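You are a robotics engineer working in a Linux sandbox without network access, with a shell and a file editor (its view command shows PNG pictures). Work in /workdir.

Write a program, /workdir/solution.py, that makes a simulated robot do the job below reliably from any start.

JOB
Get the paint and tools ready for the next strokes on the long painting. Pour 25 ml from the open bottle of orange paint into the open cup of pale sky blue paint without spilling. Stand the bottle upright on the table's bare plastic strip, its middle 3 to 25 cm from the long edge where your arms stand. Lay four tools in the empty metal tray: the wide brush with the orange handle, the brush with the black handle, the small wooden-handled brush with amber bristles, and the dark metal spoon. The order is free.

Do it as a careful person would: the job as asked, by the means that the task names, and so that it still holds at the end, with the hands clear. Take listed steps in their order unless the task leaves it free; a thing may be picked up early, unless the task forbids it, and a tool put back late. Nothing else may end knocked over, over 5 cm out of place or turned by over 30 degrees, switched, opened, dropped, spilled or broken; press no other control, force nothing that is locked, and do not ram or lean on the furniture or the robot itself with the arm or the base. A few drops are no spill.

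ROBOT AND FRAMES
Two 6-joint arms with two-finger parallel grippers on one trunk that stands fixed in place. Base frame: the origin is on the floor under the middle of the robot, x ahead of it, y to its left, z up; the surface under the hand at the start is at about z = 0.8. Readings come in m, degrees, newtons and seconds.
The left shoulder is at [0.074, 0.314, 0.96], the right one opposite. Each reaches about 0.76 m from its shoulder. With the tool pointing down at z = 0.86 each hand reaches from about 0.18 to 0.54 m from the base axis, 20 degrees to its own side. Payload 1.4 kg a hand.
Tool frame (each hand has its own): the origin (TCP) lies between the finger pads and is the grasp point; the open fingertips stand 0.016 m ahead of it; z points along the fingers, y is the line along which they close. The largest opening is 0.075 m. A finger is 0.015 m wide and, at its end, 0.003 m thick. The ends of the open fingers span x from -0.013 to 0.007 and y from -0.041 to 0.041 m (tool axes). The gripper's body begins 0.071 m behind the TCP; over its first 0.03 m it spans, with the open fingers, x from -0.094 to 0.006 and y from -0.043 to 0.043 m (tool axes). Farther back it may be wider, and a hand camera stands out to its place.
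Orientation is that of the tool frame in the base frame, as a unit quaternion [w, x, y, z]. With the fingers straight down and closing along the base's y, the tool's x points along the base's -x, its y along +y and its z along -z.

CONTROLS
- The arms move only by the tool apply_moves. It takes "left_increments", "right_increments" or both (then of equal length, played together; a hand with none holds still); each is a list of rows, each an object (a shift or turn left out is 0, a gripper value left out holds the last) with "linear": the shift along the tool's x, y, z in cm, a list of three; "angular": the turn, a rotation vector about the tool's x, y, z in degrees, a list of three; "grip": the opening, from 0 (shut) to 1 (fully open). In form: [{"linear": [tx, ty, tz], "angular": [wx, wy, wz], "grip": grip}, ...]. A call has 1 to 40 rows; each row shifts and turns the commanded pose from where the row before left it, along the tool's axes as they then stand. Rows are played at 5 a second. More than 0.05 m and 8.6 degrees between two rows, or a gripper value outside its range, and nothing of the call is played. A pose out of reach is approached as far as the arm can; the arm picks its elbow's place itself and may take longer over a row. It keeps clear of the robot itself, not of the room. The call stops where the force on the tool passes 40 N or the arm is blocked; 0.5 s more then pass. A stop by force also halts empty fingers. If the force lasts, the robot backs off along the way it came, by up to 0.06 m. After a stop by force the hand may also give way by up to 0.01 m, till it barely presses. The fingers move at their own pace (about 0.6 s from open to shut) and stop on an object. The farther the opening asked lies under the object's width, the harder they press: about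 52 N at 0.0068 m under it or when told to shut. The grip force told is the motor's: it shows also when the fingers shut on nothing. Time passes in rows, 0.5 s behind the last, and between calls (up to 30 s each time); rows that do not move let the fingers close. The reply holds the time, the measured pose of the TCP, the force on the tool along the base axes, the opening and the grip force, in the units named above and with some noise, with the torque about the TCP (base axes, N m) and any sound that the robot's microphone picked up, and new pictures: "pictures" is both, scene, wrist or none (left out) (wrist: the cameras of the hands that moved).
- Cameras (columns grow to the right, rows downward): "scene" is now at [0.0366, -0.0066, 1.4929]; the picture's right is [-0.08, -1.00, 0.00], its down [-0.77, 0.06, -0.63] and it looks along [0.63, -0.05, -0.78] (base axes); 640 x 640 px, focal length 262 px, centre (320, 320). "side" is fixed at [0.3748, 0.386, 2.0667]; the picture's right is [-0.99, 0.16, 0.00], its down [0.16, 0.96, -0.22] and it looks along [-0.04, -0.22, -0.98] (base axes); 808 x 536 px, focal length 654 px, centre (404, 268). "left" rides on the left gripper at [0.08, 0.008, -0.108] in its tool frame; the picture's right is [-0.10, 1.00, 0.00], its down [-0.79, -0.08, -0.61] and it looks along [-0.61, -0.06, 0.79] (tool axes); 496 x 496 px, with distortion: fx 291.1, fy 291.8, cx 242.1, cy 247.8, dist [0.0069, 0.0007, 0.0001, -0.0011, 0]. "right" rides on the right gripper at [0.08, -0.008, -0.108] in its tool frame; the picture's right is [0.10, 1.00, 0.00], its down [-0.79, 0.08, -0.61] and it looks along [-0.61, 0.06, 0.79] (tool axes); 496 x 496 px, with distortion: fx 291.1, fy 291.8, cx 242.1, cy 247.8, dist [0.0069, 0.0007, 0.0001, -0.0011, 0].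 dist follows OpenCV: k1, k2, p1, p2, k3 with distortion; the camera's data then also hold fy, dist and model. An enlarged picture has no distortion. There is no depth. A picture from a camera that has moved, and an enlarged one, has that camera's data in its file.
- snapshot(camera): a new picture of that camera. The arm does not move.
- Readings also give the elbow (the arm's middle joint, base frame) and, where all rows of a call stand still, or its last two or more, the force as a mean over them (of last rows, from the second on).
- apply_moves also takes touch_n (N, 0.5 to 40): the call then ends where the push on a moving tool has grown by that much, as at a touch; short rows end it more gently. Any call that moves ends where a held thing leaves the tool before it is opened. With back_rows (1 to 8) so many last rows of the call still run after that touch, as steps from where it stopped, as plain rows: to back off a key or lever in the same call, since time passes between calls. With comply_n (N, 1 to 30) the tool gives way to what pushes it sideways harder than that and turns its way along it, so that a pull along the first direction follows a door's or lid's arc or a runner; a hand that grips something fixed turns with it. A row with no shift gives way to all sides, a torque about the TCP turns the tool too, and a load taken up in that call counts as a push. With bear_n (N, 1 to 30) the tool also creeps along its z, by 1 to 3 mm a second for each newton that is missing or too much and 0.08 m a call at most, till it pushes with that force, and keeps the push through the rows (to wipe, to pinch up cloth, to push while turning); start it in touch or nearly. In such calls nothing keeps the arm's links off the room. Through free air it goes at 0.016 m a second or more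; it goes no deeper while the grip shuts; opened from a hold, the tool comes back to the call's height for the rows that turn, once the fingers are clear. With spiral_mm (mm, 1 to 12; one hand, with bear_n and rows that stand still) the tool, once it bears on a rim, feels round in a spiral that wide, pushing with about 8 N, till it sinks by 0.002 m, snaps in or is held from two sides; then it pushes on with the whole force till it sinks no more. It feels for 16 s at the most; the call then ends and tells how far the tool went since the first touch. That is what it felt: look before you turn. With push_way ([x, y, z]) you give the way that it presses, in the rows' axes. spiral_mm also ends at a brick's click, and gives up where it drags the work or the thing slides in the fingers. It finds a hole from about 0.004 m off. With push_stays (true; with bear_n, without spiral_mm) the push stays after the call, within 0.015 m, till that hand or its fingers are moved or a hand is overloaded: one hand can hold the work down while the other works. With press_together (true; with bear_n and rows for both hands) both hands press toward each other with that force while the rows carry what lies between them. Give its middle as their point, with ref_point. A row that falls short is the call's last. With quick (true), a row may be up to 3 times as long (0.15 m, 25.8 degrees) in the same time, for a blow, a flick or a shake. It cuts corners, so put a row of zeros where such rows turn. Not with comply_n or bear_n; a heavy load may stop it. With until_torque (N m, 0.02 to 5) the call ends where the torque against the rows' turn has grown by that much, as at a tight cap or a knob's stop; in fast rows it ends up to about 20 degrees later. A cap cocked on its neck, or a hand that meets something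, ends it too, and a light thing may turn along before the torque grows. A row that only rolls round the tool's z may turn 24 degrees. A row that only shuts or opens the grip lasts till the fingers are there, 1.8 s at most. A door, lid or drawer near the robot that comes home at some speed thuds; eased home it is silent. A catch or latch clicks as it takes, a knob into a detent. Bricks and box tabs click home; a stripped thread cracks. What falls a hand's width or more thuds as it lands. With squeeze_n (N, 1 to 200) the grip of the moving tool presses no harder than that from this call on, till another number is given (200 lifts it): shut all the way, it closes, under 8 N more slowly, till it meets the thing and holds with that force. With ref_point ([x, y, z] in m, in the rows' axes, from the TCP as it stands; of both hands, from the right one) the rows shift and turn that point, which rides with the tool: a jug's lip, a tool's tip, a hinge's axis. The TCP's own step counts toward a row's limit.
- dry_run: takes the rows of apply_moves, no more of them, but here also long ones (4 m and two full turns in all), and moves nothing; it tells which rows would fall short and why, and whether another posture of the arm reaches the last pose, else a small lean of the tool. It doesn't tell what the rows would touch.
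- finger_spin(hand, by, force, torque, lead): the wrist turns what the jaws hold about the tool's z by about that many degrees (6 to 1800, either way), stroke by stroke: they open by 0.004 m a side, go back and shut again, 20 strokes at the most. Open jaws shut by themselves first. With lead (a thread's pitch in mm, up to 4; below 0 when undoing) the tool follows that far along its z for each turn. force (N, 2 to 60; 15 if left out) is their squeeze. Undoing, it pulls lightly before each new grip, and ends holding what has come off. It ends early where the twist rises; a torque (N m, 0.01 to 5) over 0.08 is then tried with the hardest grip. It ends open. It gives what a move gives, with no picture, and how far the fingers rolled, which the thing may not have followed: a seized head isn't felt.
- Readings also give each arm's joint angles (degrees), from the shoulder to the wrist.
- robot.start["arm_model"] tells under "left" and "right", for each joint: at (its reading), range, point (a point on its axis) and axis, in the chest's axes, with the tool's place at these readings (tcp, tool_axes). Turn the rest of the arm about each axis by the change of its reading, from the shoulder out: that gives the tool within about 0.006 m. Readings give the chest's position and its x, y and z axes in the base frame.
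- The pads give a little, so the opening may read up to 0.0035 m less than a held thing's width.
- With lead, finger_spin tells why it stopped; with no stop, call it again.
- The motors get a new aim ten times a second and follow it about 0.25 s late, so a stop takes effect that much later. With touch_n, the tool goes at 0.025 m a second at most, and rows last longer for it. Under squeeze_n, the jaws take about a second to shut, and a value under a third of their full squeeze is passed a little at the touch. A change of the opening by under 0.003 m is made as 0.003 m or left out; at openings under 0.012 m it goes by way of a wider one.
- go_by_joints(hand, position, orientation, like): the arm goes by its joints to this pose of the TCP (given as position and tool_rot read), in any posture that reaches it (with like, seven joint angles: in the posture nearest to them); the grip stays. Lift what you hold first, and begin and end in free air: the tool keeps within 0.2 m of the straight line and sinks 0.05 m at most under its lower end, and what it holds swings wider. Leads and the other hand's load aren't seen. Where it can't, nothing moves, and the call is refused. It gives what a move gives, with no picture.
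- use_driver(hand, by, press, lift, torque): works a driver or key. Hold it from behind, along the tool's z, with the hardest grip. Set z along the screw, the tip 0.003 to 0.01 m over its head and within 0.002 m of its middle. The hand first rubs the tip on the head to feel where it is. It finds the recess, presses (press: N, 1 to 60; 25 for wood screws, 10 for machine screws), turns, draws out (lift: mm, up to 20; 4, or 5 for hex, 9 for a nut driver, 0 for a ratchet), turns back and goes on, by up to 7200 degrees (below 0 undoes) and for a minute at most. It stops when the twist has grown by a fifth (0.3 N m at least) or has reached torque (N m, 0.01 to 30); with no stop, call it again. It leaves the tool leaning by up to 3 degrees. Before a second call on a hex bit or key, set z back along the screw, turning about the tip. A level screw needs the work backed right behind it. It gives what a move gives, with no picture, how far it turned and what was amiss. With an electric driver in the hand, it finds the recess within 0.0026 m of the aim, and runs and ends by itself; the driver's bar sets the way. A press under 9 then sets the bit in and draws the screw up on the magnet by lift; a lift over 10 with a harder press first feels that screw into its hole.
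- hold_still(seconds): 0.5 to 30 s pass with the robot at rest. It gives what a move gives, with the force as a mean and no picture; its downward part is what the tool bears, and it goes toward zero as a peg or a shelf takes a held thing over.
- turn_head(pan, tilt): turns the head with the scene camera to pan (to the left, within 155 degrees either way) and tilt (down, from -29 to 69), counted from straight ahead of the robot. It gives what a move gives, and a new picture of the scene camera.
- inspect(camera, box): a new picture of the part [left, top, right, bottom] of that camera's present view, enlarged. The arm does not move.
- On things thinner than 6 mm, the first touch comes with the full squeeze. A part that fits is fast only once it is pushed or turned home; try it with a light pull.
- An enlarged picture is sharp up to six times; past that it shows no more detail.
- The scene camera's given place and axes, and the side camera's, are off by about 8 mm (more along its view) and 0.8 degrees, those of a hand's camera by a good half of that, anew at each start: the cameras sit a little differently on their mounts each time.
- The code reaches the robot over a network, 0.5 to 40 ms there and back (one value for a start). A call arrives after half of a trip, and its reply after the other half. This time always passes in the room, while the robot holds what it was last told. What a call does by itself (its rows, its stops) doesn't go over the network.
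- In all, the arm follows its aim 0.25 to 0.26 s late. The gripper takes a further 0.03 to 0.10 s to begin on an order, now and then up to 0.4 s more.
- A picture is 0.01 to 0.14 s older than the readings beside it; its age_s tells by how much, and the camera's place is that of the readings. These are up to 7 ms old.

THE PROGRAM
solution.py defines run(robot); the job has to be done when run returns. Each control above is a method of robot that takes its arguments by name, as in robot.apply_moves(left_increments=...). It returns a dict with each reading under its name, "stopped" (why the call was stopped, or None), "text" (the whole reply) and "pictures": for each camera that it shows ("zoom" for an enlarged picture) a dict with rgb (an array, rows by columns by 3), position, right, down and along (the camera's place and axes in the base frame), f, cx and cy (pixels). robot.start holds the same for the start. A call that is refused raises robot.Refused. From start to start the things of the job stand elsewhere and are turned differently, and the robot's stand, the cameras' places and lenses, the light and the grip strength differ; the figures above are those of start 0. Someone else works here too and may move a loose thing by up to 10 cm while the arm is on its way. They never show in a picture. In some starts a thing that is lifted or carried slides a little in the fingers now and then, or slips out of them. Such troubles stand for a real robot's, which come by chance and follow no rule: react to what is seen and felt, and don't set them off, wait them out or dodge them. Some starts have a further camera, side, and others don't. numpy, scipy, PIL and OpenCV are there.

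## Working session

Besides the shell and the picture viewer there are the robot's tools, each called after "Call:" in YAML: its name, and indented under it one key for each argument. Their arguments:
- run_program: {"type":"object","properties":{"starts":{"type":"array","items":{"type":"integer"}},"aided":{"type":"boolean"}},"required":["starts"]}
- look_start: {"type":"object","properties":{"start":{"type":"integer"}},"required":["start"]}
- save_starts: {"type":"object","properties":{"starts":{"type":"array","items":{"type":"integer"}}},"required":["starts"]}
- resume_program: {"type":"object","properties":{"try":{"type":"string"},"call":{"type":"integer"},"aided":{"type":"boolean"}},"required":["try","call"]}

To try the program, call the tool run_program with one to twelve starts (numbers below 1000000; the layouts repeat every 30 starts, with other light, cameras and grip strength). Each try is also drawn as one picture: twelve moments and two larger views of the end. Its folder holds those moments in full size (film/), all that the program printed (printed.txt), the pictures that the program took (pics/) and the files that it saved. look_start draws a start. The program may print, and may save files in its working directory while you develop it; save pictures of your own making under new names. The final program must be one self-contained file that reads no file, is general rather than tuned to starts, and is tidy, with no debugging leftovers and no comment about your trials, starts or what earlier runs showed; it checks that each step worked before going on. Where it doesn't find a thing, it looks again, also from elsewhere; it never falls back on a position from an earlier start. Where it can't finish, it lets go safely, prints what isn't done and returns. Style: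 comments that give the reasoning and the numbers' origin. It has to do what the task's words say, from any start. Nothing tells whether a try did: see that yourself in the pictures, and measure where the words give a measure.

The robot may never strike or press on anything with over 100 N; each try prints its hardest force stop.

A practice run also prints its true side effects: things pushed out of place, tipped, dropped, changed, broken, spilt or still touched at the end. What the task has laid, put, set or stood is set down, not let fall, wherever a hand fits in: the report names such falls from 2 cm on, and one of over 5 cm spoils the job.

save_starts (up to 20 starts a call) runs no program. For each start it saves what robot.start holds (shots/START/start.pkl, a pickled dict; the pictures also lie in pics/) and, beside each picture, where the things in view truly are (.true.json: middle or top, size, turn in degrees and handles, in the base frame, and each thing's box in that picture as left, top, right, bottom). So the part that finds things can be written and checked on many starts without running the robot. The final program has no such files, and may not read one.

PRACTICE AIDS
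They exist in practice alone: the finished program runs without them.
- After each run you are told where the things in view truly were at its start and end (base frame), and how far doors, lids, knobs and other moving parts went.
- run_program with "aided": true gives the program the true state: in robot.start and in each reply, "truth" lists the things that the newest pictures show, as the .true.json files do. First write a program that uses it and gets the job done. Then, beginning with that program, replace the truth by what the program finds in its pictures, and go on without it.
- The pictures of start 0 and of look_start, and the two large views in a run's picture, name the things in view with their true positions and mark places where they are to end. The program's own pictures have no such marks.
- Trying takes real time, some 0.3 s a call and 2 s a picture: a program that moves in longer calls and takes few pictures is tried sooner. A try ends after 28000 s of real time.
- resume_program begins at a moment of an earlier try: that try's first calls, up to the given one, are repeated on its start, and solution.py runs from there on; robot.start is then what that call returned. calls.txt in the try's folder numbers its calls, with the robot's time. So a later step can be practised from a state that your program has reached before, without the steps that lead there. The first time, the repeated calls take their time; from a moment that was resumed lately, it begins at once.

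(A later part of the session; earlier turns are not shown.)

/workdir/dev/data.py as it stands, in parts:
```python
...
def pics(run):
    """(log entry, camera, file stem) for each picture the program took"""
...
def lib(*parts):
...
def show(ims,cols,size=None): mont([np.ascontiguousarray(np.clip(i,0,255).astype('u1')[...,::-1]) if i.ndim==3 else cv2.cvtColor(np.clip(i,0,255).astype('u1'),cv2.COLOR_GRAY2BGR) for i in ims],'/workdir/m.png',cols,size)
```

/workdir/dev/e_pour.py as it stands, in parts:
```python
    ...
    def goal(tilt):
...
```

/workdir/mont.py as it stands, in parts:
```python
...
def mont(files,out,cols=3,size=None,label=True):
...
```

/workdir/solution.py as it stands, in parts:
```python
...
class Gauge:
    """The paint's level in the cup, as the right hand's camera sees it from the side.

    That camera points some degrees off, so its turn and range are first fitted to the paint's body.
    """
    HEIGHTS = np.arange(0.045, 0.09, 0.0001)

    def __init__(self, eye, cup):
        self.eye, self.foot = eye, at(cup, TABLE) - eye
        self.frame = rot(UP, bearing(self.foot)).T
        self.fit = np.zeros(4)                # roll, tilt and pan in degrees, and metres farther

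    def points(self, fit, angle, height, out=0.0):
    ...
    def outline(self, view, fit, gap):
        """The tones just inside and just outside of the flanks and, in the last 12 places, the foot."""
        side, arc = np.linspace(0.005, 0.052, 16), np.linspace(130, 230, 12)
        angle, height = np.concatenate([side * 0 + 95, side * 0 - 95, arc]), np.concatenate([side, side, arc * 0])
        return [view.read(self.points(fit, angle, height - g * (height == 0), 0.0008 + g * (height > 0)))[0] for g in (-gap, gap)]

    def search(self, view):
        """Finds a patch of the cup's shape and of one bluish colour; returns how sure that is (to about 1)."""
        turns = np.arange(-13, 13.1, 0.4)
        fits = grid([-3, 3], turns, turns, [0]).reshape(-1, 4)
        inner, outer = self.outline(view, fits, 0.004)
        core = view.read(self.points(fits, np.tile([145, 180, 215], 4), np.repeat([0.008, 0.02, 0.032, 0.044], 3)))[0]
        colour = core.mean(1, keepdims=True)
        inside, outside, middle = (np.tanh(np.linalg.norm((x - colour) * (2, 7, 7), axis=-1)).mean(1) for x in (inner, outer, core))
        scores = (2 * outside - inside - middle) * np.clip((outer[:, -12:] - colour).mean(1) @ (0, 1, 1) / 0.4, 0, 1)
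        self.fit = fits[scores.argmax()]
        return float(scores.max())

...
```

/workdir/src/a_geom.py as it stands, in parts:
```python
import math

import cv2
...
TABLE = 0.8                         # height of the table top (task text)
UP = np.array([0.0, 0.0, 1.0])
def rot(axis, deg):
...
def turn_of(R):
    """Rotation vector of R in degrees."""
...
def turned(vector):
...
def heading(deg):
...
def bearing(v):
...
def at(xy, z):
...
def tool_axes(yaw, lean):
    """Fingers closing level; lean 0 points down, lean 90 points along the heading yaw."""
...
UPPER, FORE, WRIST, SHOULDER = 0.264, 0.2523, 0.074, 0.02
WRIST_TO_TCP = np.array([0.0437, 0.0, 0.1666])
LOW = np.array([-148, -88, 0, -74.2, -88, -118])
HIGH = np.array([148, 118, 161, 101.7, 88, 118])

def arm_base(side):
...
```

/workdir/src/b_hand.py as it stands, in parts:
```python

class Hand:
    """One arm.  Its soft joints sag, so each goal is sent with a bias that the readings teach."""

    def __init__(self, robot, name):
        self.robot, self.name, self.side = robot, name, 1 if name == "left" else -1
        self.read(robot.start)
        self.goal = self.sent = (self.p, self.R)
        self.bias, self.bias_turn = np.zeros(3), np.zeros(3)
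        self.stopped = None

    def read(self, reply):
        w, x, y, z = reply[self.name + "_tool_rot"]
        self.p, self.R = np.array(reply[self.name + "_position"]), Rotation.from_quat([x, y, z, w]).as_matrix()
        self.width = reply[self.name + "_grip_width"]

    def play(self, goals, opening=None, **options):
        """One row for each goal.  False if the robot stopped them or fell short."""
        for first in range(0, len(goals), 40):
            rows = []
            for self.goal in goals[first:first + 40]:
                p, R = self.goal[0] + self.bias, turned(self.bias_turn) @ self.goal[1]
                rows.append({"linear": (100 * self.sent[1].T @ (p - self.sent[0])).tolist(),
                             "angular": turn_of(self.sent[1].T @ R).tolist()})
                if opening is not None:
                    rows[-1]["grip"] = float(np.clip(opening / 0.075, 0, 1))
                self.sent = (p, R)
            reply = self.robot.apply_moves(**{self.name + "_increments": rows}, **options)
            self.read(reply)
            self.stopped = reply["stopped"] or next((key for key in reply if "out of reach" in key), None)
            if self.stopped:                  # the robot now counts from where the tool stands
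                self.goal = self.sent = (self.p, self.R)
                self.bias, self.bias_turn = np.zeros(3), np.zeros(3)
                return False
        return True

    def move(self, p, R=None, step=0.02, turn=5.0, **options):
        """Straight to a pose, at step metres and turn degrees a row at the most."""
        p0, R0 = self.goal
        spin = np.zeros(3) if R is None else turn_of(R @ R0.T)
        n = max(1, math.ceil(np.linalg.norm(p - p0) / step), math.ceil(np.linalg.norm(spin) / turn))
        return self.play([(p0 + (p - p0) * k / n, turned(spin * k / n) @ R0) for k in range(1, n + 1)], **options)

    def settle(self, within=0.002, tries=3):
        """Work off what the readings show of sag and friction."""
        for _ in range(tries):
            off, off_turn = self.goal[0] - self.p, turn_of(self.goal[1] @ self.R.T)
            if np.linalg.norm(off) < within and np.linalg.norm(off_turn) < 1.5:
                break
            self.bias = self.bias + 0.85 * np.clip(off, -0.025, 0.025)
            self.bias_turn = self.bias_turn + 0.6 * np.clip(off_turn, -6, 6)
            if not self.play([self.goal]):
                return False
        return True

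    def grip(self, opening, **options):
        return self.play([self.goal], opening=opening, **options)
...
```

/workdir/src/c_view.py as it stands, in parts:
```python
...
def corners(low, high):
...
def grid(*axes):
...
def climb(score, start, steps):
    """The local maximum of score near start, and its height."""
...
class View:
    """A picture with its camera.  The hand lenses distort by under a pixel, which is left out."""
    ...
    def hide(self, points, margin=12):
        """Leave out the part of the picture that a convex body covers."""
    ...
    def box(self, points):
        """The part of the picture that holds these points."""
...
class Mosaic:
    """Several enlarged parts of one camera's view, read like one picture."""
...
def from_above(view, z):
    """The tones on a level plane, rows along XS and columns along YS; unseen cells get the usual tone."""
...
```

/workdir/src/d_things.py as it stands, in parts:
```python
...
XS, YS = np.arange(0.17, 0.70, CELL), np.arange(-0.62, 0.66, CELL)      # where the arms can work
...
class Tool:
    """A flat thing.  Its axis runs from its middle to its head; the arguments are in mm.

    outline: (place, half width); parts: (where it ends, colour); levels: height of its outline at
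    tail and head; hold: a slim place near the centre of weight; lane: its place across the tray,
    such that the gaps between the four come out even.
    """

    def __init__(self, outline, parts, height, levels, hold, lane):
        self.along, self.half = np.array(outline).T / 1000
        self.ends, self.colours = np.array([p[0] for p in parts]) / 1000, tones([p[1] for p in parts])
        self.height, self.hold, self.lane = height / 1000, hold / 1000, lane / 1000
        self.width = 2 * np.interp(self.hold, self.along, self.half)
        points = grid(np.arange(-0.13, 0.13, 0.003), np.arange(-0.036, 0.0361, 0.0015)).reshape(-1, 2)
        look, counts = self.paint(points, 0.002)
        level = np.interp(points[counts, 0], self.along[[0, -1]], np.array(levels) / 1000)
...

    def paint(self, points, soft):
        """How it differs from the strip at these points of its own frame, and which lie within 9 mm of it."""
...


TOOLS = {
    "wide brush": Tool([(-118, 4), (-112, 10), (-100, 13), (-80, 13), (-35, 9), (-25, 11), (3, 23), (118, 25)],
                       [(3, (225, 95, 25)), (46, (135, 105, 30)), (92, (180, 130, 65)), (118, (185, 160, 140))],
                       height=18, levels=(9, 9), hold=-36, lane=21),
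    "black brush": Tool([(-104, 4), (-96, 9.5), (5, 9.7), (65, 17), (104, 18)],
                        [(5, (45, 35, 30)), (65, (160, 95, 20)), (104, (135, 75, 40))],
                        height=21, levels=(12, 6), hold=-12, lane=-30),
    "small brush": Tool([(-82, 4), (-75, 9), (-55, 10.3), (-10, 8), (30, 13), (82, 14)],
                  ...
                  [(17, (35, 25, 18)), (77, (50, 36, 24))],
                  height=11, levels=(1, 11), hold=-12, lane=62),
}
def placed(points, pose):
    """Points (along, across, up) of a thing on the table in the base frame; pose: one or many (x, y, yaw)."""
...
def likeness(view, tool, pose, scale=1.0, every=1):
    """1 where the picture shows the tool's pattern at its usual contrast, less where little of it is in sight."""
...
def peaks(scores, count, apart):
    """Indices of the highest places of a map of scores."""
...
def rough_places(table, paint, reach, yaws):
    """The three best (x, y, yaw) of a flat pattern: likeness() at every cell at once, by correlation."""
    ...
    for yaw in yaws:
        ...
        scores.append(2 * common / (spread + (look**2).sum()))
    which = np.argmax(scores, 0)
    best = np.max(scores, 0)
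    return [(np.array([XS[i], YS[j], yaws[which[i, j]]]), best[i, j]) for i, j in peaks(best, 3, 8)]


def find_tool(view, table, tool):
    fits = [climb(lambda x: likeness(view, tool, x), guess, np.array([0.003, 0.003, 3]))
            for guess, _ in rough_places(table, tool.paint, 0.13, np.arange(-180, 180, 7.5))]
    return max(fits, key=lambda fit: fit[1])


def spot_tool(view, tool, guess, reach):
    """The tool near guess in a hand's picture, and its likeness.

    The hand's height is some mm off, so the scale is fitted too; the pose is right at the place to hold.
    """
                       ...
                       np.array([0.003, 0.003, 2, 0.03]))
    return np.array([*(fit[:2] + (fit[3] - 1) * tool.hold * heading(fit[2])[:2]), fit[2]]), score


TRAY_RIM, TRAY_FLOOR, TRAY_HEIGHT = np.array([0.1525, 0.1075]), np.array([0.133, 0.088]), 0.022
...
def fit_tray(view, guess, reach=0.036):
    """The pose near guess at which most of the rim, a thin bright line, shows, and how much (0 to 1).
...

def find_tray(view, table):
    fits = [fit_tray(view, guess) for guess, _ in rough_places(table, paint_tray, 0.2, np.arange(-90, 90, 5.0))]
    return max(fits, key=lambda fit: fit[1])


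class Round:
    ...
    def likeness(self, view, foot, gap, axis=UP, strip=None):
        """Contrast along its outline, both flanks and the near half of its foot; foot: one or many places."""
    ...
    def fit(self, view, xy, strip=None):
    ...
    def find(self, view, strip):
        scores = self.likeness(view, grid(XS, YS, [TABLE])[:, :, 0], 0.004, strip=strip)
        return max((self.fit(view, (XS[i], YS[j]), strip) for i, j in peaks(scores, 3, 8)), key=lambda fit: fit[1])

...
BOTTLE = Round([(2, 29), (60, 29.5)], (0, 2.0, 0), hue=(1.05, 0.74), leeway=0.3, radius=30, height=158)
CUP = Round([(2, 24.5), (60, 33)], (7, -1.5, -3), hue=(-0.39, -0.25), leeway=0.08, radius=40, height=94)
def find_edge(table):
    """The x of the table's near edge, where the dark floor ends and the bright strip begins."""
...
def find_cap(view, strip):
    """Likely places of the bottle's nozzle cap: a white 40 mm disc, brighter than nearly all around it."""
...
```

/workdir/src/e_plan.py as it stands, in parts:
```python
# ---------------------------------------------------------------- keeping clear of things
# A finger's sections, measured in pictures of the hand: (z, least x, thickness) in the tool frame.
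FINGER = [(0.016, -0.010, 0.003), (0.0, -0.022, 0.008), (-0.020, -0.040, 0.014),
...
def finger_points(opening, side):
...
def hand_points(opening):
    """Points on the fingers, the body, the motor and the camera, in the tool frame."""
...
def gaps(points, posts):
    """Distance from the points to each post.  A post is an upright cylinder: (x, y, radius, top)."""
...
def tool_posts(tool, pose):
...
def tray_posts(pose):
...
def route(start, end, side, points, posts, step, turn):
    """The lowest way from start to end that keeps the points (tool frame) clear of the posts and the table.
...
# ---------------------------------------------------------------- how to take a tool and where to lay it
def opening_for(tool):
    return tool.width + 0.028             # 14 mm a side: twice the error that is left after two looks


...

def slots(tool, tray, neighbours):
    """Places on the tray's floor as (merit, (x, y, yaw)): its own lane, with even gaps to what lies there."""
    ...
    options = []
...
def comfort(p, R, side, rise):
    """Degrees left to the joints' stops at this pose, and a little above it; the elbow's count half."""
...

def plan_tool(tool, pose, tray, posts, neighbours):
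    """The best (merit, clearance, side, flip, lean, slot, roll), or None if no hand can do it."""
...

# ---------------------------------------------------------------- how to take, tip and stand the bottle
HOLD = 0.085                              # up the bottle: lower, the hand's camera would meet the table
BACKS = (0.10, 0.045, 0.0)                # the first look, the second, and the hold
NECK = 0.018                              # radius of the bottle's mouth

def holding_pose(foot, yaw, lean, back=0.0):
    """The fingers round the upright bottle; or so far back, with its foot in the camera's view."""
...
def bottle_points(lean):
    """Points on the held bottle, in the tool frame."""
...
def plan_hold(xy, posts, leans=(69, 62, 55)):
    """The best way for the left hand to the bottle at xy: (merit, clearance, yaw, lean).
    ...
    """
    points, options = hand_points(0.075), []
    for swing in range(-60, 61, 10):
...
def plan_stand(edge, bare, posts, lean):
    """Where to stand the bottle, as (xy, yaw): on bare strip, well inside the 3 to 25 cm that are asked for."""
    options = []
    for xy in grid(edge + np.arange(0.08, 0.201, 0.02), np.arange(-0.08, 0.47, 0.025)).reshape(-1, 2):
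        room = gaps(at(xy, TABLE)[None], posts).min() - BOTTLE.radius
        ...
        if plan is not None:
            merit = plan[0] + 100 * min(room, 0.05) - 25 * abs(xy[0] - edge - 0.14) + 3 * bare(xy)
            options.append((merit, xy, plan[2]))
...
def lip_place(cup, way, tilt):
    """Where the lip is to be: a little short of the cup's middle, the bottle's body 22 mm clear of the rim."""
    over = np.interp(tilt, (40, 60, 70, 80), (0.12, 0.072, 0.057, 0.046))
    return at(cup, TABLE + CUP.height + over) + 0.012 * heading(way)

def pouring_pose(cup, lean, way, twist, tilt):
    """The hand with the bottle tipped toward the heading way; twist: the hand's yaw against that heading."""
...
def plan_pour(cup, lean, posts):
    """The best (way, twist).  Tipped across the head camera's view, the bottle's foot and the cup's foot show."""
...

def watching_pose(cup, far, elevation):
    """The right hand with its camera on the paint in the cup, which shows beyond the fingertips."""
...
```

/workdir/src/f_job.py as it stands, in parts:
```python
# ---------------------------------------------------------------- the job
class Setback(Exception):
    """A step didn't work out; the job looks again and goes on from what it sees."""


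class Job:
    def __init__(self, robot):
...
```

```bash
cd /workdir; cat dev/e_tools.py; ./py - <<'E'
from data import *
P=pics('runs/017_start0'); mont([f+'.png' for e,c,f in P if e['tag'].startswith('over')],'m.png',4,470)
E
cat runs/017_start0/notes.txt | cut -c1-200 | head -40
```

```text
_K={'wide brush':'wide orange','black brush':'black mop','small brush':'small amber','spoon':'old spoon'}
def _note(s,what,name,pose,x):
    t=s.robot.truth(_K[name]); s.robot.tag=what+' '+name; o=''
    if t: o='true-pose %s yaw %.1f z %.3f tilt %s'%(((np.array(t['centre'][:2])-pose[:2])*1000).round(0),wrap(t['yaw']+180*(name=='spoon')-pose[2]),t['centre'][2],t['tilt'])
    print('%5.1f'%s.robot.last['time'],what,name,np.round(x,4),o,file=_F,flush=True)
Job.note=_note
def run(robot):
    global _F; _F=open('notes.txt','w')
    robot=Logged(robot); j=Job(robot)
    for h in j.hands.values():
        h.move(at(h.p,1.0),step=0.03); j.park(h)
    for name in TOOLS:
        robot.tag='survey'; j.survey(); print(j.scores,j.cap,file=_F)
        plan=j.plan(name); print(plan,file=_F)
        j.lay(name,plan)
    robot.tag='survey'; j.survey(); print(j.scores,[j.is_laid(n) for n in TOOLS],file=_F,flush=True)
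{0: np.float32(0.95), 1: 0.93, 2: 0.97, 3: 0.91, 4: 0.92, 5: 0.89, 6: 0.83} [0.378 0.492]
(np.float64(13.230000000000008), np.float64(0.026233117285072164), 1, 180, 50, array([ 4.06356145e-01, -9.95311711e-02,  1.80500000e+02]), 0)
 20.5 look wide brush 0.085 true-pose [14. -6.] yaw -0.1 z 0.809 tilt 2
 20.5 spot wide brush 0.9025 true-pose [11.  3.] yaw -3.4 z 0.809 tilt 2
 22.8 look wide brush 0.035 true-pose [11.  3.] yaw -3.4 z 0.809 tilt 2
 22.8 spot wide brush 0.6779 true-pose [16.  3.] yaw -2.6 z 0.809 tilt 2
 34.1 touch wide brush [ 0.0023 -0.0011 -0.0063] true-pose [15.  0.] yaw -7.6 z 0.809 tilt 4
 35.8 grip wide brush 0.0244 true-pose [14. -5.] yaw -4.6 z 0.811 tilt 10
 37.5 lift wide brush 0.0244 true-pose [-2.  5.] yaw -5.6 z 0.855 tilt 10
 41.4 over wide brush [-0.0021 -0.0094  0.    ] true-pose [ 1. -9.] yaw -5.5 z 0.860 tilt 10
 48.5 down wide brush [ 0.003  -0.0031  0.01  ] true-pose [  5. -14.] yaw -5.5 z 0.819 tilt 11
 51.5 laid wide brush 0 true-pose [  6. -11.] yaw -1.5 z 0.813 tilt 3
{0: np.float32(0.94), 1: 0.93, 2: 0.97, 3: 0.86, 4: 0.92, 5: 0.89, 6: 0.83} [0.378 0.492]
(np.float64(14.010220334220616), np.float64(0.02290220334220615), -1, 0, 10, array([ 0.39381057, -0.15167754,  0.5       ]), 0)
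 72.3 look black brush 0.085 true-pose [15. -7.] yaw -0.1 z 0.810 tilt 4
 72.3 spot black brush 0.9145 true-pose [-0. -4.] yaw -1.2 z 0.810 tilt 4
 74.3 look black brush 0.035 true-pose [-0. -4.] yaw -1.2 z 0.810 tilt 4
 74.3 spot black brush 0.9069 true-pose [-3. -3.] yaw -0.9 z 0.810 tilt 4
 81.4 touch black brush [0.0005 0.0007 0.003 ] true-pose [-3. -3.] yaw -0.9 z 0.810 tilt 4
 83.2 grip black brush 0.02 true-pose [-3.  1.] yaw -0.9 z 0.810 tilt 5
 84.7 lift black brush 0.02 true-pose [-8. -5.] yaw -0.9 z 0.843 tilt 7
 88.9 over black brush [ 0.0186 -0.0049  0.    ] true-pose [15. -7.] yaw -1.5 z 0.858 tilt 10
 97.4 down black brush [0.0019 0.0009 0.0036] true-pose [19. -5.] yaw -1.5 z 0.814 tilt 9
100.3 laid black brush 0 true-pose [19. -8.] yaw -1.5 z 0.814 tilt 8
{0: np.float32(0.94), 1: 0.93, 2: 0.97, 3: 0.86, 4: 0.87, 5: 0.89, 6: 0.83} [0.378 0.492]
(np.float64(13.020000000000001), np.float64(0.0642693217967095), -1, 0, 10, array([ 0.37212557, -0.18786816,  0.5       ]), 0)
114.9 look small brush 0.085 true-pose [ 21. -18.] yaw -0.1 z 0.804 tilt 1
114.9 spot small brush 0.866 true-pose [ 2. -5.] yaw -1.6 z 0.804 tilt 1
116.1 look small brush 0.035 true-pose [ 2. -5.] yaw -1.6 z 0.804 tilt 1
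116.1 spot small brush 0.8494 true-pose [ 0. -1.] yaw -0.9 z 0.804 tilt 1
124.7 touch small brush [0.0008 0.     0.0005] true-pose [ 0. -1.] yaw -0.9 z 0.804 tilt 1
126.8 grip small brush 0.0178 true-pose [5. 8.] yaw -1.9 z 0.804 tilt 1
128.3 lift small brush 0.0177 true-pose [-5.  6.] yaw -1.9 z 0.844 tilt 2
131.9 over small brush [ 0.0208 -0.017   0.    ] true-pose [ 21. -19.] yaw -2.5 z 0.855 tilt 1
141.1 down small brush [ 0.0002 -0.0002  0.0015] true-pose [ 22. -18.] yaw -1.5 z 0.808 tilt 1
144.0 laid small brush 0 true-pose [ 22. -19.] yaw -1.5 z 0.808 tilt 4
{0: np.float32(0.94), 1: 0.93, 2: 0.97, 3: 0.82, 4: 0.87, 5: 0.78, 6: 0.83} [0.378 0.492]
(np.float64(13.774211294641905), np.float64(0.06371023380429273), 1, 0, 10, array([ 0.38597309, -0.05974228,  0.5       ]), 0)
157.6 look spoon 0.085 true-pose [14. -4.] yaw 0.2 z 0.803 tilt 4
157.6 spot spoon 0.8209 true-pose [5. 7.] yaw -3.0 z 0.803 tilt 4
```

View /workdir/m.png

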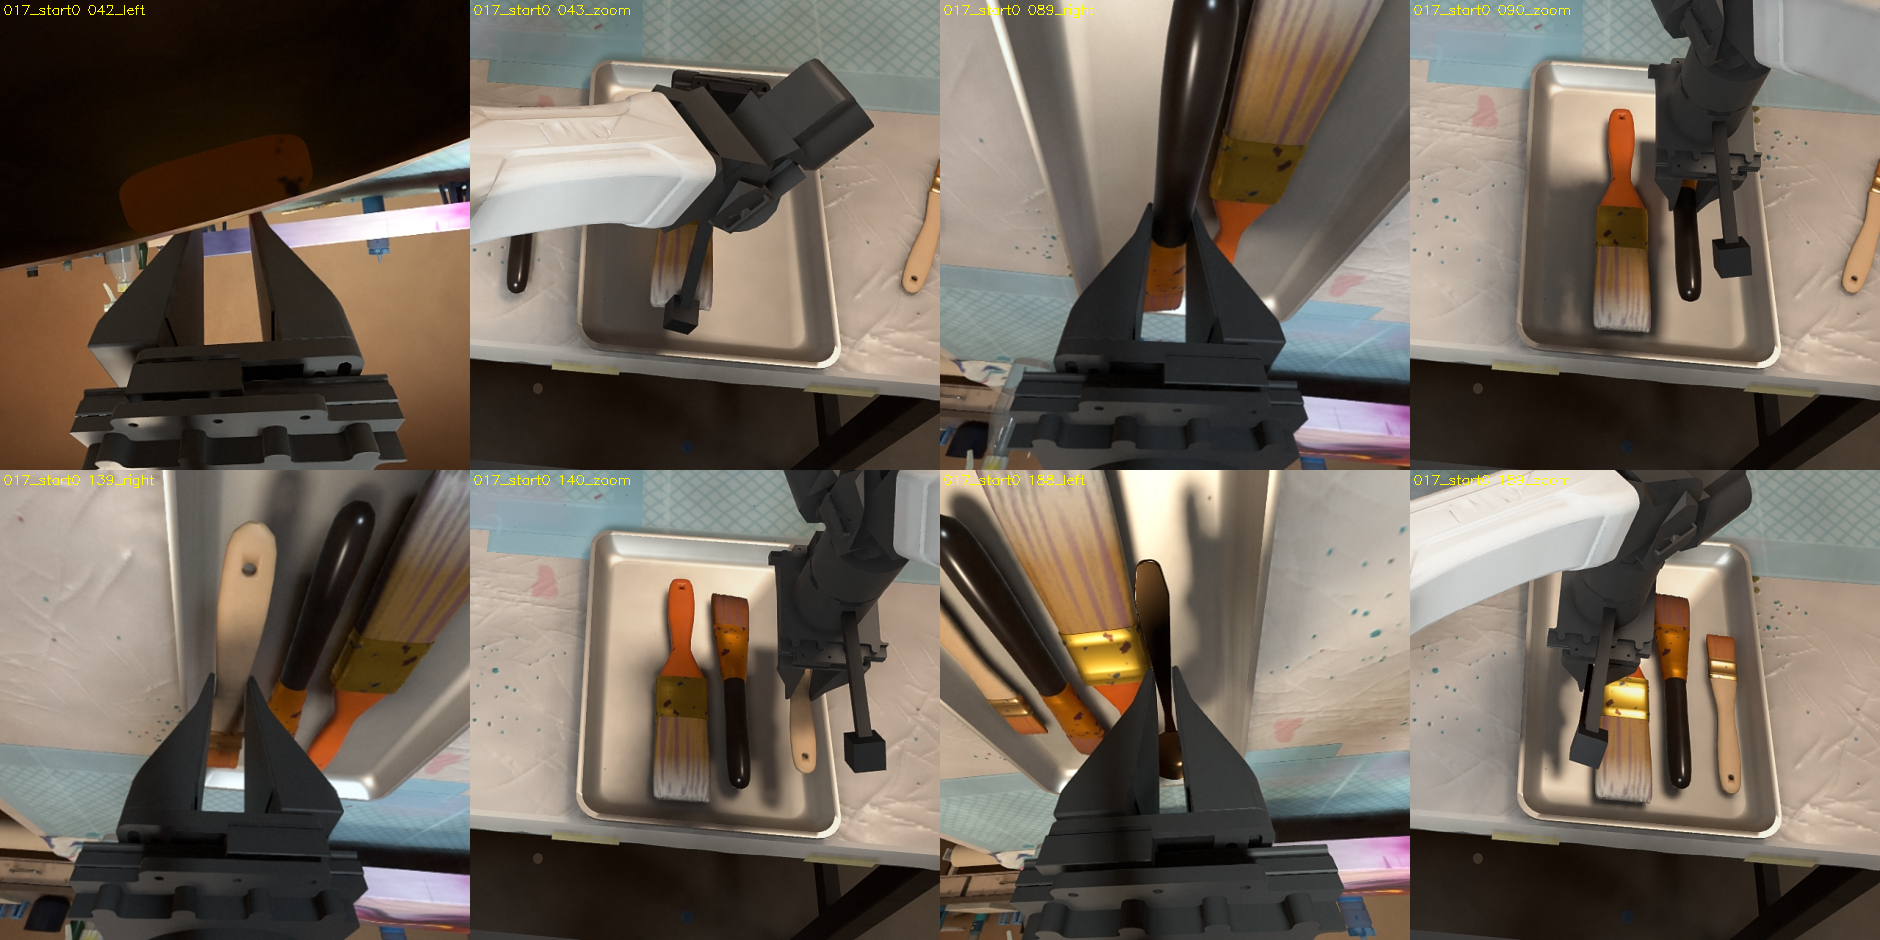

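```bash
cd /workdir; cp -r src /tmp/src_old; python3 - <<'E'
import re
def sub(f,a,b,n=1):
    s=open(f).read(); assert a in s,(f,a); open(f,'w').write(s.replace(a,b) if n==0 else s.replace(a,b,n))
f='src/a_geom.py'
sub(f,'import math\n','''"""Pours 25 ml of orange paint into the sky blue cup, stands the bottle on the strip and lays four tools in the tray.

The head camera finds the things by their shapes and colours; a hand's own camera then guides that
hand to what it takes.  The left hand pours while the right hand's camera reads the level in the
cup.  After each step the table is looked over again, and what is still undone is planned anew.
"""
import math
from collections import Counter, namedtuple
''')
sub(f,"HIGH = np.array([148, 118, 161, 101.7, 88, 118])","HIGH = np.array([148, 118, 154, 101.7, 88, 118])      # the elbow bends on to 161, but then the arm meets the trunk")
f='src/b_hand.py'
sub(f,"        self.stopped = None\n","        self.stopped = None                   # why the last move fell short\n        self.way_out = None                   # the pose to go straight back to, while it works close to a thing\n")
sub(f,'''        self.width = reply[self.name + "_grip_width"]\n''','''        self.width, self.time = reply[self.name + "_grip_width"], reply["time"]\n''')
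sub(f,"class Hand:",'''class Setback(Exception):
    """A step didn't work out; the job looks again and goes on from what it sees."""


class Hand:''')
s=open(f).read()
s=s[:s.index("    def play(")]+'''    def play(self, goals, opening=None, **options):
        """One row for each goal.  A stop by force, a thing that slips out or a pose out of reach is a Setback."""
        for first in range(0, len(goals), 40):
            rows = []
            for self.goal in goals[first:first + 40]:
                p, R = self.goal[0] + self.bias, turned(self.bias_turn) @ self.goal[1]
                rows.append({"linear": (100 * self.sent[1].T @ (p - self.sent[0])).tolist(),
                             "angular": turn_of(self.sent[1].T @ R).tolist()})
                if opening is not None:
                    rows[-1]["grip"] = float(np.clip(opening / OPEN, 0, 1))
                self.sent = (p, R)
            reply = self.robot.apply_moves(**{self.name + "_increments": rows}, **options)
            self.read(reply)
            stopped = reply["stopped"] or next((key for key in reply if "out of reach" in key), None)
            if stopped:                       # the robot now counts from where the tool stands
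                self.goal = self.sent = (self.p, self.R)
                self.bias, self.bias_turn = np.zeros(3), np.zeros(3)
                raise Setback(f"{self.name} hand: {stopped}")

    def move(self, p, R=None, step=0.02, turn=5.0, **options):
        """Straight to a pose, at step metres and turn degrees a row at the most."""
        p0, R0 = self.goal
        spin = np.zeros(3) if R is None else turn_of(R @ R0.T)
        n = max(1, math.ceil(np.linalg.norm(p - p0) / step), math.ceil(np.linalg.norm(spin) / turn))
        self.play([(p0 + (p - p0) * k / n, turned(spin * k / n) @ R0) for k in range(1, n + 1)], **options)

    def settle(self, within=0.002):
        """Works off what the readings show of sag and friction."""
        for _ in range(3):
            off, off_turn = self.goal[0] - self.p, turn_of(self.goal[1] @ self.R.T)
            if np.linalg.norm(off) < within and np.linalg.norm(off_turn) < 1.5:
                break
            self.bias = self.bias + 0.85 * np.clip(off, -0.025, 0.025)
            self.bias_turn = self.bias_turn + 0.6 * np.clip(off_turn, -6, 6)
            self.play([self.goal])

    def grip(self, opening, **options):
        self.play([self.goal], opening=opening, **options)

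    def touch_down(self, lowest):
        """Down in small steps until the readings stop following: the force reading is too rough to feel a touch.

        The arm gives about 0.55 N for each mm that it is held back, so this presses with some 4 N.
        """
        self.move(self.goal[0] - 0.01 * UP)          # takes up the joints' friction
        least = self.p[2] - self.goal[0][2]
        while self.goal[0][2] > lowest:
            if self.p[2] - self.goal[0][2] < least + 0.002:
                self.bias = self.bias + 0.5 * at(self.goal[0] - self.p, 0)
            self.move(self.goal[0] - 0.004 * UP)
            lag = self.p[2] - self.goal[0][2]
            least = min(least + 0.0003, lag)
            if lag > least + 0.006:
                return
        if self.p[2] < lowest + 0.015:               # otherwise it has been in touch from the first step
            raise Setback(f"the {self.name} hand didn't meet the table")

    def back_out(self):
        pose, self.way_out = self.way_out, None
        if pose is not None:
            self.move(*pose, step=0.012)
'''
s=s.replace("        self.stopped = None                   # why the last move fell short\n","")
open(f,'w').write(s)
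sub('src/a_geom.py',"WRIST_TO_TCP =","OPEN = 0.075                        # the fingers' largest opening\nWRIST_TO_TCP =")

f='src/d_things.py'
sub(f,'''    tail and head; hold: a slim place near the centre of weight; lane: its place across the tray,
    such that the gaps between the four come out even.''','''    tail and head; holds: places to take it, first a slim one near its centre of weight; lane: its
    place across the tray, such that the gaps between the four come out even.''')
sub(f,"levels, hold, lane):","levels, holds, lane):")
sub(f,'''        self.height, self.hold, self.lane = height / 1000, hold / 1000, lane / 1000
        self.width = 2 * np.interp(self.hold, self.along, self.half)
''','''        self.height, self.holds, self.lane = height / 1000, np.array(holds) / 1000, lane / 1000
''')
sub(f,'''    def paint(self, points, soft):''','''    def width(self, along):
        return 2 * np.interp(along, self.along, self.half)

    def paint(self, points, soft):''')
sub(f,"hold=-36","holds=(-36, -60, 22)"); sub(f,"hold=-12, lane=-30","holds=(-12, -38, 18), lane=-30"); sub(f,"hold=-8","holds=(-8, -35, 20)"); sub(f,"hold=-12, lane=62","holds=(-12, -36, 6), lane=62")
sub(f,'''def find_tool(view, table, tool):
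    fits = [climb(lambda x: likeness(view, tool, x), guess, np.array([0.003, 0.003, 3]))
            for guess, _ in rough_places(table, tool.paint, 0.13, np.arange(-180, 180, 7.5))]
    return max(fits, key=lambda fit: fit[1])


def spot_tool(view, tool, guess, reach):''','''def find_tool(view, table, tool, last):
    """Likely places, each as (pose, likeness); one of them is near last, where it was last known."""
    fits = [climb(lambda x: likeness(view, tool, x), guess, np.array([0.003, 0.003, 3]))
            for guess in rough_places(table, tool.paint, 0.13, np.arange(-180, 180, 7.5))]
    return fits if last is None else fits + [spot_tool(view, tool, last, 0.02)]


def spot_tool(view, tool, guess, reach, along=0.0):''')
sub(f,'''    """The tool near guess in a hand's picture, and its likeness.

    The hand's height is some mm off, so the scale is fitted too; the pose is right at the place to hold.''','''    """The tool within reach metres of guess, and its likeness.

    A hand's height is some mm off, so the scale is fitted too; the pose is right at the place along.''')
sub(f,"(fit[3] - 1) * tool.hold *","(fit[3] - 1) * along *")
sub(f,'''    which = np.argmax(scores, 0)
    best = np.max(scores, 0)
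    return [(np.array([XS[i], YS[j], yaws[which[i, j]]]), best[i, j]) for i, j in peaks(best, 3, 8)]''','''    which = np.argmax(scores, 0)
    return [np.array([XS[i], YS[j], yaws[which[i, j]]]) for i, j in peaks(np.max(scores, 0), 3, 8)]''')
sub(f,'''def find_tray(view, table):
    fits = [fit_tray(view, guess) for guess, _ in rough_places(table, paint_tray, 0.2, np.arange(-90, 90, 5.0))]
    return max(fits, key=lambda fit: fit[1])''','''def find_tray(view, last):
    guesses = rough_places(from_above(view, TABLE + 0.015), paint_tray, 0.2, np.arange(-90, 90, 5.0))
    return [fit_tray(view, guess) for guess in guesses + ([] if last is None else [last])]''')
sub(f,"return max((self.fit(view, (XS[i], YS[j]), strip) for i, j in peaks(scores, 3, 8)), key=lambda fit: fit[1])","return [self.fit(view, (XS[i], YS[j]), strip) for i, j in peaks(scores, 3, 8)]")

f='src/e_plan.py'
s=open(f).read()
a=s.index("def opening_for"); b=s.index("def slots(")
s=s[:a]+'''# side: which hand; along: where on the tool; flip: the hand's yaw against the tool's; lean and roll:
# the hand's tilt along and about the tool's axis.
Hold = namedtuple("Hold", "side along flip lean roll")
ToolPlan = namedtuple("ToolPlan", "merit clearance hold")


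def opening_for(tool, hold):
    return min(OPEN, tool.width(hold.along) + 0.028)      # 14 mm a side: twice the error left after two looks


def grasp_pose(pose, hold):
    """The fingertips on the table, either side of the tool at pose."""
    R, roll = tool_axes(pose[2] + hold.flip, hold.lean), rot(heading(pose[2]), hold.roll)
    back = 0.007 * math.sin(math.radians(max(hold.lean, 0))) * UP - 0.016 * R[:, 2] * [0.5, 0.5, 1]
    return placed([(hold.along, 0, 0.004)], pose)[0] + roll @ (back - 0.004 * UP), roll @ R


'''+s[b:]
a=s.index("def plan_tool"); b=s.index("# ---------------------------------------------------------------- how to take, tip")
s=s[:a]+'''def plan_laying(hold, places):
    """The best (merit, slot, hold) to lay a held tool with, or None; rolling it about its axis buys reach."""
    best = None
    for worth, slot in places:
        if best is not None and worth + 0.15 * 18 < best[0]:
            break
        for more in (0, -10, 10, -20, 20):
            rolled = hold._replace(roll=hold.roll + more)
            ease = comfort(*grasp_pose(slot, rolled), hold.side, 0.05)
            merit = worth + 0.15 * min(ease, 18) - 0.05 * abs(more) - 0.02 * abs(rolled.roll)
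            if ease >= 6 and abs(rolled.roll) <= 20 and (best is None or merit > best[0]):
                best = (merit, slot, rolled)
    return best


def plan_tool(tool, pose, places, posts):
    """The best ToolPlan, or None if no hand can both take the tool and lay it in one of the places."""
    grasps = []
    # At 40 degrees of lean the hand's camera would touch the tools.
    for hold in map(Hold._make, itertools.product((1, -1), tool.holds, (0, 180), range(-10, 31, 10), (0, -12, 12))):
        p, R = grasp_pose(pose, hold)
        ease = comfort(p, R, hold.side, 0.05)
        if ease >= 6:
            points = hand_points(opening_for(tool, hold)) @ R.T + p
            clear = min(gaps(points + rise * UP, posts).min() for rise in (0, 0.04, 0.08))
            merit = 400 * min(clear, 0.008) + 100 * min(clear, 0.02) + 0.15 * min(ease, 18)
            merit -= 0.03 * abs(hold.lean - 12) + 0.1 * abs(hold.roll) + 2.5 * (hold.along != tool.holds[0])
            grasps.append(ToolPlan(merit, clear, hold))
    best = None
    for grasp in sorted(grasps, reverse=True):
        if best is not None and grasp.merit + places[0][0] + 0.15 * 18 < best.merit:
            break
        laying = plan_laying(grasp.hold, places)
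        if laying is not None and (best is None or grasp.merit + laying[0] > best.merit):
            best = grasp._replace(merit=grasp.merit + laying[0])
    return best


'''+s[b:]
s=s.replace("hand_points(0.075)","hand_points(OPEN)")
s=s.replace("edge + np.arange(0.08, 0.201, 0.02)","edge + np.arange(0.08, 0.191, 0.0183)").replace("+ 3 * bare(xy)","+ 15 * bare(xy)")
s=s.replace('''    """Where the lip is to be: a little short of the cup's middle, the bottle's body 22 mm clear of the rim."""''','''    """Where the lip is to be, with the bottle's body 22 mm clear of the rim.

    Slow paint creeps some 20 mm back under the neck before it falls, so the lip goes a little past the middle.
    """''').replace("+ 0.012 * heading(way)","+ 0.005 * heading(way)")
s=s[:s.index("def watching_pose")]+'''def watching_poses(cup, posts):
    """Poses of the right hand, best first, from which its camera sees the paint beyond the fingertips.

    The camera looks down by 5 degrees: the paint's far edge then stands clear, and its height hardly
    depends on the camera's.
    """
    options = []
    for swing, far in itertools.product((0, -12, 12, -24, 24), (0.36, 0.32, 0.40, 0.28)):
        yaw = bearing(at(cup, 0) - arm_base(-1)) + swing
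        R = tool_axes(yaw, 61)
        p = at(cup, TABLE + 0.068) - far * rot(heading(yaw + 90), 5) @ heading(yaw) - R @ RIGHT_EYE
        ease = comfort(p, R, -1, 0.04)
        if ease > 3 and gaps(hand_points(OPEN) @ R.T + p, posts).min() > 0.02:
            options.append((0.3 * min(ease, 10) - 30 * abs(far - 0.35) - 0.08 * abs(swing), swing, (p, R)))
    options.sort(key=lambda option: -option[0])
    return [next(pose for _, other, pose in options if other == swing)
            for swing in dict.fromkeys(option[1] for option in options)]
'''
s=s.replace("NECK = 0.018 ","RIGHT_EYE = np.array([0.08, -0.008, -0.108])      # the right hand's camera in its tool frame (task text)\nNECK = 0.018 ")
open(f,'w').write(s)
sub('src/a_geom.py','import math\n','import itertools\nimport math\n')
E
cat > src/f_bench.py <<'E'


# ---------------------------------------------------------------- what is where, and the arms' ways over it
HEAD_POSES = ((5, 58), (25, 50), (-15, 65))      # pan and tilt; the first has the whole strip in view
ROUND = {"bottle": BOTTLE, "cup": CUP}


def usual_tone(table):
    """That of the bare strip, which covers this band of x wherever the robot stands."""
    return np.median(table[(XS > 0.33) & (XS < 0.48)].reshape(-1, 3), axis=0)


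class Bench:
    def __init__(self, robot):
        self.robot = robot
        self.hands = {1: Hand(robot, "left"), -1: Hand(robot, "right")}
        self.place = {}                       # name: (x, y) or (x, y, yaw), where it was last seen or put
        self.unseen = []                      # what the last survey didn't find
        self.whole = self.table = self.strip = self.edge = None

    def turn_head(self, pan, tilt):
        self.whole = View(self.robot.turn_head(pan=pan, tilt=tilt)["pictures"]["scene"])

    def zoom(self, points):
        """The part of the head camera's view that holds these points."""
        return View(self.robot.inspect(camera="scene", box=self.whole.box(points))["pictures"]["zoom"])

    def head_view(self):
        return Mosaic([self.zoom(corners((XS[0], y0, TABLE), (0.66, y1, TABLE)))
                       for y0, y1 in ((-0.2, 0.22), (0.19, 0.62), (-0.6, -0.17))])

    def hand_view(self, hand):
        """A hand's picture without its own fingers and body."""
        view = View(self.robot.snapshot(camera=hand.name)["pictures"][hand.name])
        for part in (finger_points(hand.width, 1), finger_points(hand.width, -1),
                     corners((-0.09, -0.07, -0.058), (0.006, 0.07, -0.075))):
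            view.hide(part @ hand.R.T + hand.p)
        return view

    def other_views(self):
        """With the head turned other ways, then from each hand at two places over the table."""
        for pan, tilt in HEAD_POSES[1:]:
            self.turn_head(pan, tilt)
            view = self.head_view()
            self.turn_head(*HEAD_POSES[0])
            yield view
        for hand, y in itertools.product(self.hands.values(), (0.14, 0.4)):
            p = np.array([self.edge + 0.08, y * hand.side, 1.02])
            self.travel(hand, p, tool_axes(0, 15), opening=OPEN)
            view = self.hand_view(hand)
            self.park(hand)
            yield view

    def locate(self, view, names):
        """Looks for the named things in one view; returns those that it doesn't find.

        The things themselves score about 0.8 or more, look-alikes up to 0.64.  Less will do where a
        thing was last known to be, since neighbours in the tray spoil its outline.
        """
        table, unseen = from_above(view, TABLE + 0.008), []
        for name in names:
            last = self.place.get(name)
            if name in TOOLS:
                fits = find_tool(view, table, TOOLS[name], last)
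            else:
                fits = find_tray(view, last) if name == "tray" else ROUND[name].find(view, usual_tone(table))
            scores = [score + 0.12 * (last is not None and math.dist(pose[:2], last[:2]) < 0.03) for pose, score in fits]
            if max(scores) > 0.68:
                self.place[name] = fits[np.argmax(scores)][0]
            else:
                unseen.append(name)
        return unseen

    def survey(self, names):
        """Finds the table's edge and the named things, with both arms parked."""
        view = self.head_view()
        self.table = from_above(view, TABLE + 0.008)
        self.strip, self.edge = usual_tone(self.table), find_edge(self.table)
        self.unseen = self.locate(view, names)
        others = self.posts(but=["cap"])
        for xy in find_cap(view, self.strip):
            if gaps(at(xy, TABLE)[None], others).min() > 0.035 and not self.in_tray(xy):
                self.place["cap"] = xy
                break
        if self.unseen:
            for view in self.other_views():
                self.unseen = self.locate(view, self.unseen)
                if not self.unseen:
                    break

    def bare(self, xy):
        """How much of the table within 5 cm of xy looks like the strip (0 to 1)."""
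        patch = self.table[np.abs(XS - xy[0]) < 0.05][:, np.abs(YS - xy[1]) < 0.05].reshape(-1, 3)
        even = np.abs(patch[:, 0] - np.median(patch[:, 0])) < 0.12
        return float((even & (np.linalg.norm((patch - self.strip)[:, 1:], axis=1) < 0.15)).mean())

    def in_tray(self, points, inset=0.0):
        if "tray" not in self.place:
            return False
        tray = self.place["tray"]
        local = (np.atleast_2d(points)[:, :2] - tray[:2]) @ rot(UP, tray[2])[:2, :2]
        return bool((np.abs(local) < TRAY_RIM - inset).all())

    def posts(self, but=()):
        """All that stands or lies on the table, as posts; first the painting and the paints behind the strip."""
        posts = [[[0.95, y, 0.27, 0.92] for y in np.arange(-0.3, 0.5, 0.1)]]
        sizes = {"bottle": (BOTTLE.radius, BOTTLE.height), "cup": (CUP.radius, CUP.height), "cap": (0.021, 0.057)}
        for name, pose in self.place.items():
            if name in but:
                continue
            if name in sizes:
                posts.append([[*pose, sizes[name][0], TABLE + sizes[name][1]]])
            else:
                posts.append(tray_posts(pose) if name == "tray" else tool_posts(TOOLS[name], pose))
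        return np.vstack(posts)

    def travel(self, hand, p, R, load=None, **options):
        """To a pose by the lowest clear way; load: points of a held thing in the tool frame."""
        points, pace = hand_points(max(hand.width, options.get("opening", 0))), (0.035, 6.5)
        if load is not None:
            points, pace = np.vstack([points, load]), (0.02, 4.0)
        poses, lack = route(hand.goal, (p, R), hand.side, points, self.posts(), *pace)
        if lack > 0.012:
            raise Setback(f"no clear way for the {hand.name} hand")
        hand.play(poses, **options)

    def park(self, hand):
        """Beside the table, out of the head camera's way; higher than the bottle."""
        yaw = 70 * hand.side
        p, R = at(arm_base(hand.side) + 0.24 * heading(yaw), 1.0), tool_axes(yaw, 15)
        for _ in range(3):
            if math.dist(hand.goal[0], p) < 0.005:
                return
            try:
                hand.back_out()
                self.travel(hand, p, R)
            except Setback as setback:
                print(setback)
                hand.way_out = at(hand.p, max(hand.p[2], 1.0)), None
E
cat > src/g_tools.py <<'E'


# ---------------------------------------------------------------- laying a tool
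def is_laid(bench, name):
    """Both its ends lie inside the tray's rim."""
    ends = np.outer(TOOLS[name].along[[0, -1]], [1, 0, 0])
    return name in bench.place and bench.in_tray(placed(ends, bench.place[name]), 0.006)


def places_for(bench, name):
    lying = [tool_posts(TOOLS[other], bench.place[other]) for other in TOOLS if other != name and other in bench.place]
    lying = [post for posts in lying for post in posts if bench.in_tray(post)]
    return slots(TOOLS[name], bench.place["tray"], np.array(lying))


class ToolStep:
    """Takes one tool and lays it in the tray."""

    def __init__(self, bench, name, hold):
        self.bench, self.name, self.hold = bench, name, hold
        self.tool, self.hand, self.origin = TOOLS[name], bench.hands[hold.side], bench.place[name]
        self.width = self.tool.width(hold.along)
        self.offset = np.zeros(3)             # the arm's readings less the head camera's places
        self.load = None                      # points of the held tool in the tool frame

    def run(self):
        self.take()
        try:
            self.put(*self.carry())
        except Setback:
            if self.holding():                # better back on the table than left in the hand
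                self.hand.back_out()
                self.hover(self.origin, self.hold)
                self.put(self.origin, self.hold)
            raise

    def holding(self):
        return self.load is not None and self.hand.width > 0.3 * min(self.width, self.tool.height)

    def take(self):
        hand, tool, hold, pose = self.hand, self.tool, self.hold, self.origin
        # The first look allows for the head camera's error, the second for what the way down adds.
        high = hold._replace(lean=max(hold.lean, 18))
        for rise, reach, way in ((0.085, 0.06, high), (0.035, 0.02, hold)):
            p, R = grasp_pose(pose, way)
            if way is high:
                self.bench.travel(hand, p + rise * UP, R, opening=OPEN)
            else:
                hand.way_out = hand.goal
                hand.move(p + rise * UP, R, opening=opening_for(tool, hold))
            hand.settle(0.004)
            pose, score = spot_tool(self.bench.hand_view(hand), tool, pose, reach, hold.along)
            # Farther off than the cameras err, it has been moved, and may now lie close to something else.
            if score < 0.55 or math.dist(pose[:2], self.origin[:2]) > 0.045:
                raise Setback(f"the {self.name} isn't where it was")
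        p, R = grasp_pose(pose, hold)
        hand.move(p + 0.035 * UP, R)
        hand.settle()
        hand.way_out = p + 0.06 * UP, R
        hand.touch_down(p[2] - 0.035)
        hand.move(hand.goal[0] + 0.004 * UP)  # eases the push, so that the fingers slide on the table
        hand.grip(0, squeeze_n=200)
        self.offset = at(pose - self.origin, 0)
        outline = [(a, b * half, up) for a, half in tool.beads for b in (-1, 1) for up in (0, tool.height)]
        self.load = (placed(outline, pose) - p) @ R
        if not self.holding() or hand.width > self.width + 0.014:
            hand.grip(opening_for(tool, hold))
            raise Setback(f"the fingers didn't close on the {self.name}")
        del self.bench.place[self.name]
        hand.back_out()

    def hover(self, pose, hold):
        p, R = grasp_pose(pose, hold)
        self.bench.travel(self.hand, p + self.offset + 0.05 * UP, R, self.load)
        self.hand.settle()

    def carry(self):
        """Over its place in the tray, once the tray is seen to be there still; returns that place and the hold."""
        bench = self.bench
        for _ in range(3):
            laying = plan_laying(self.hold, places_for(bench, self.name))
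            if laying is None:
                break
            self.hover(*laying[1:])
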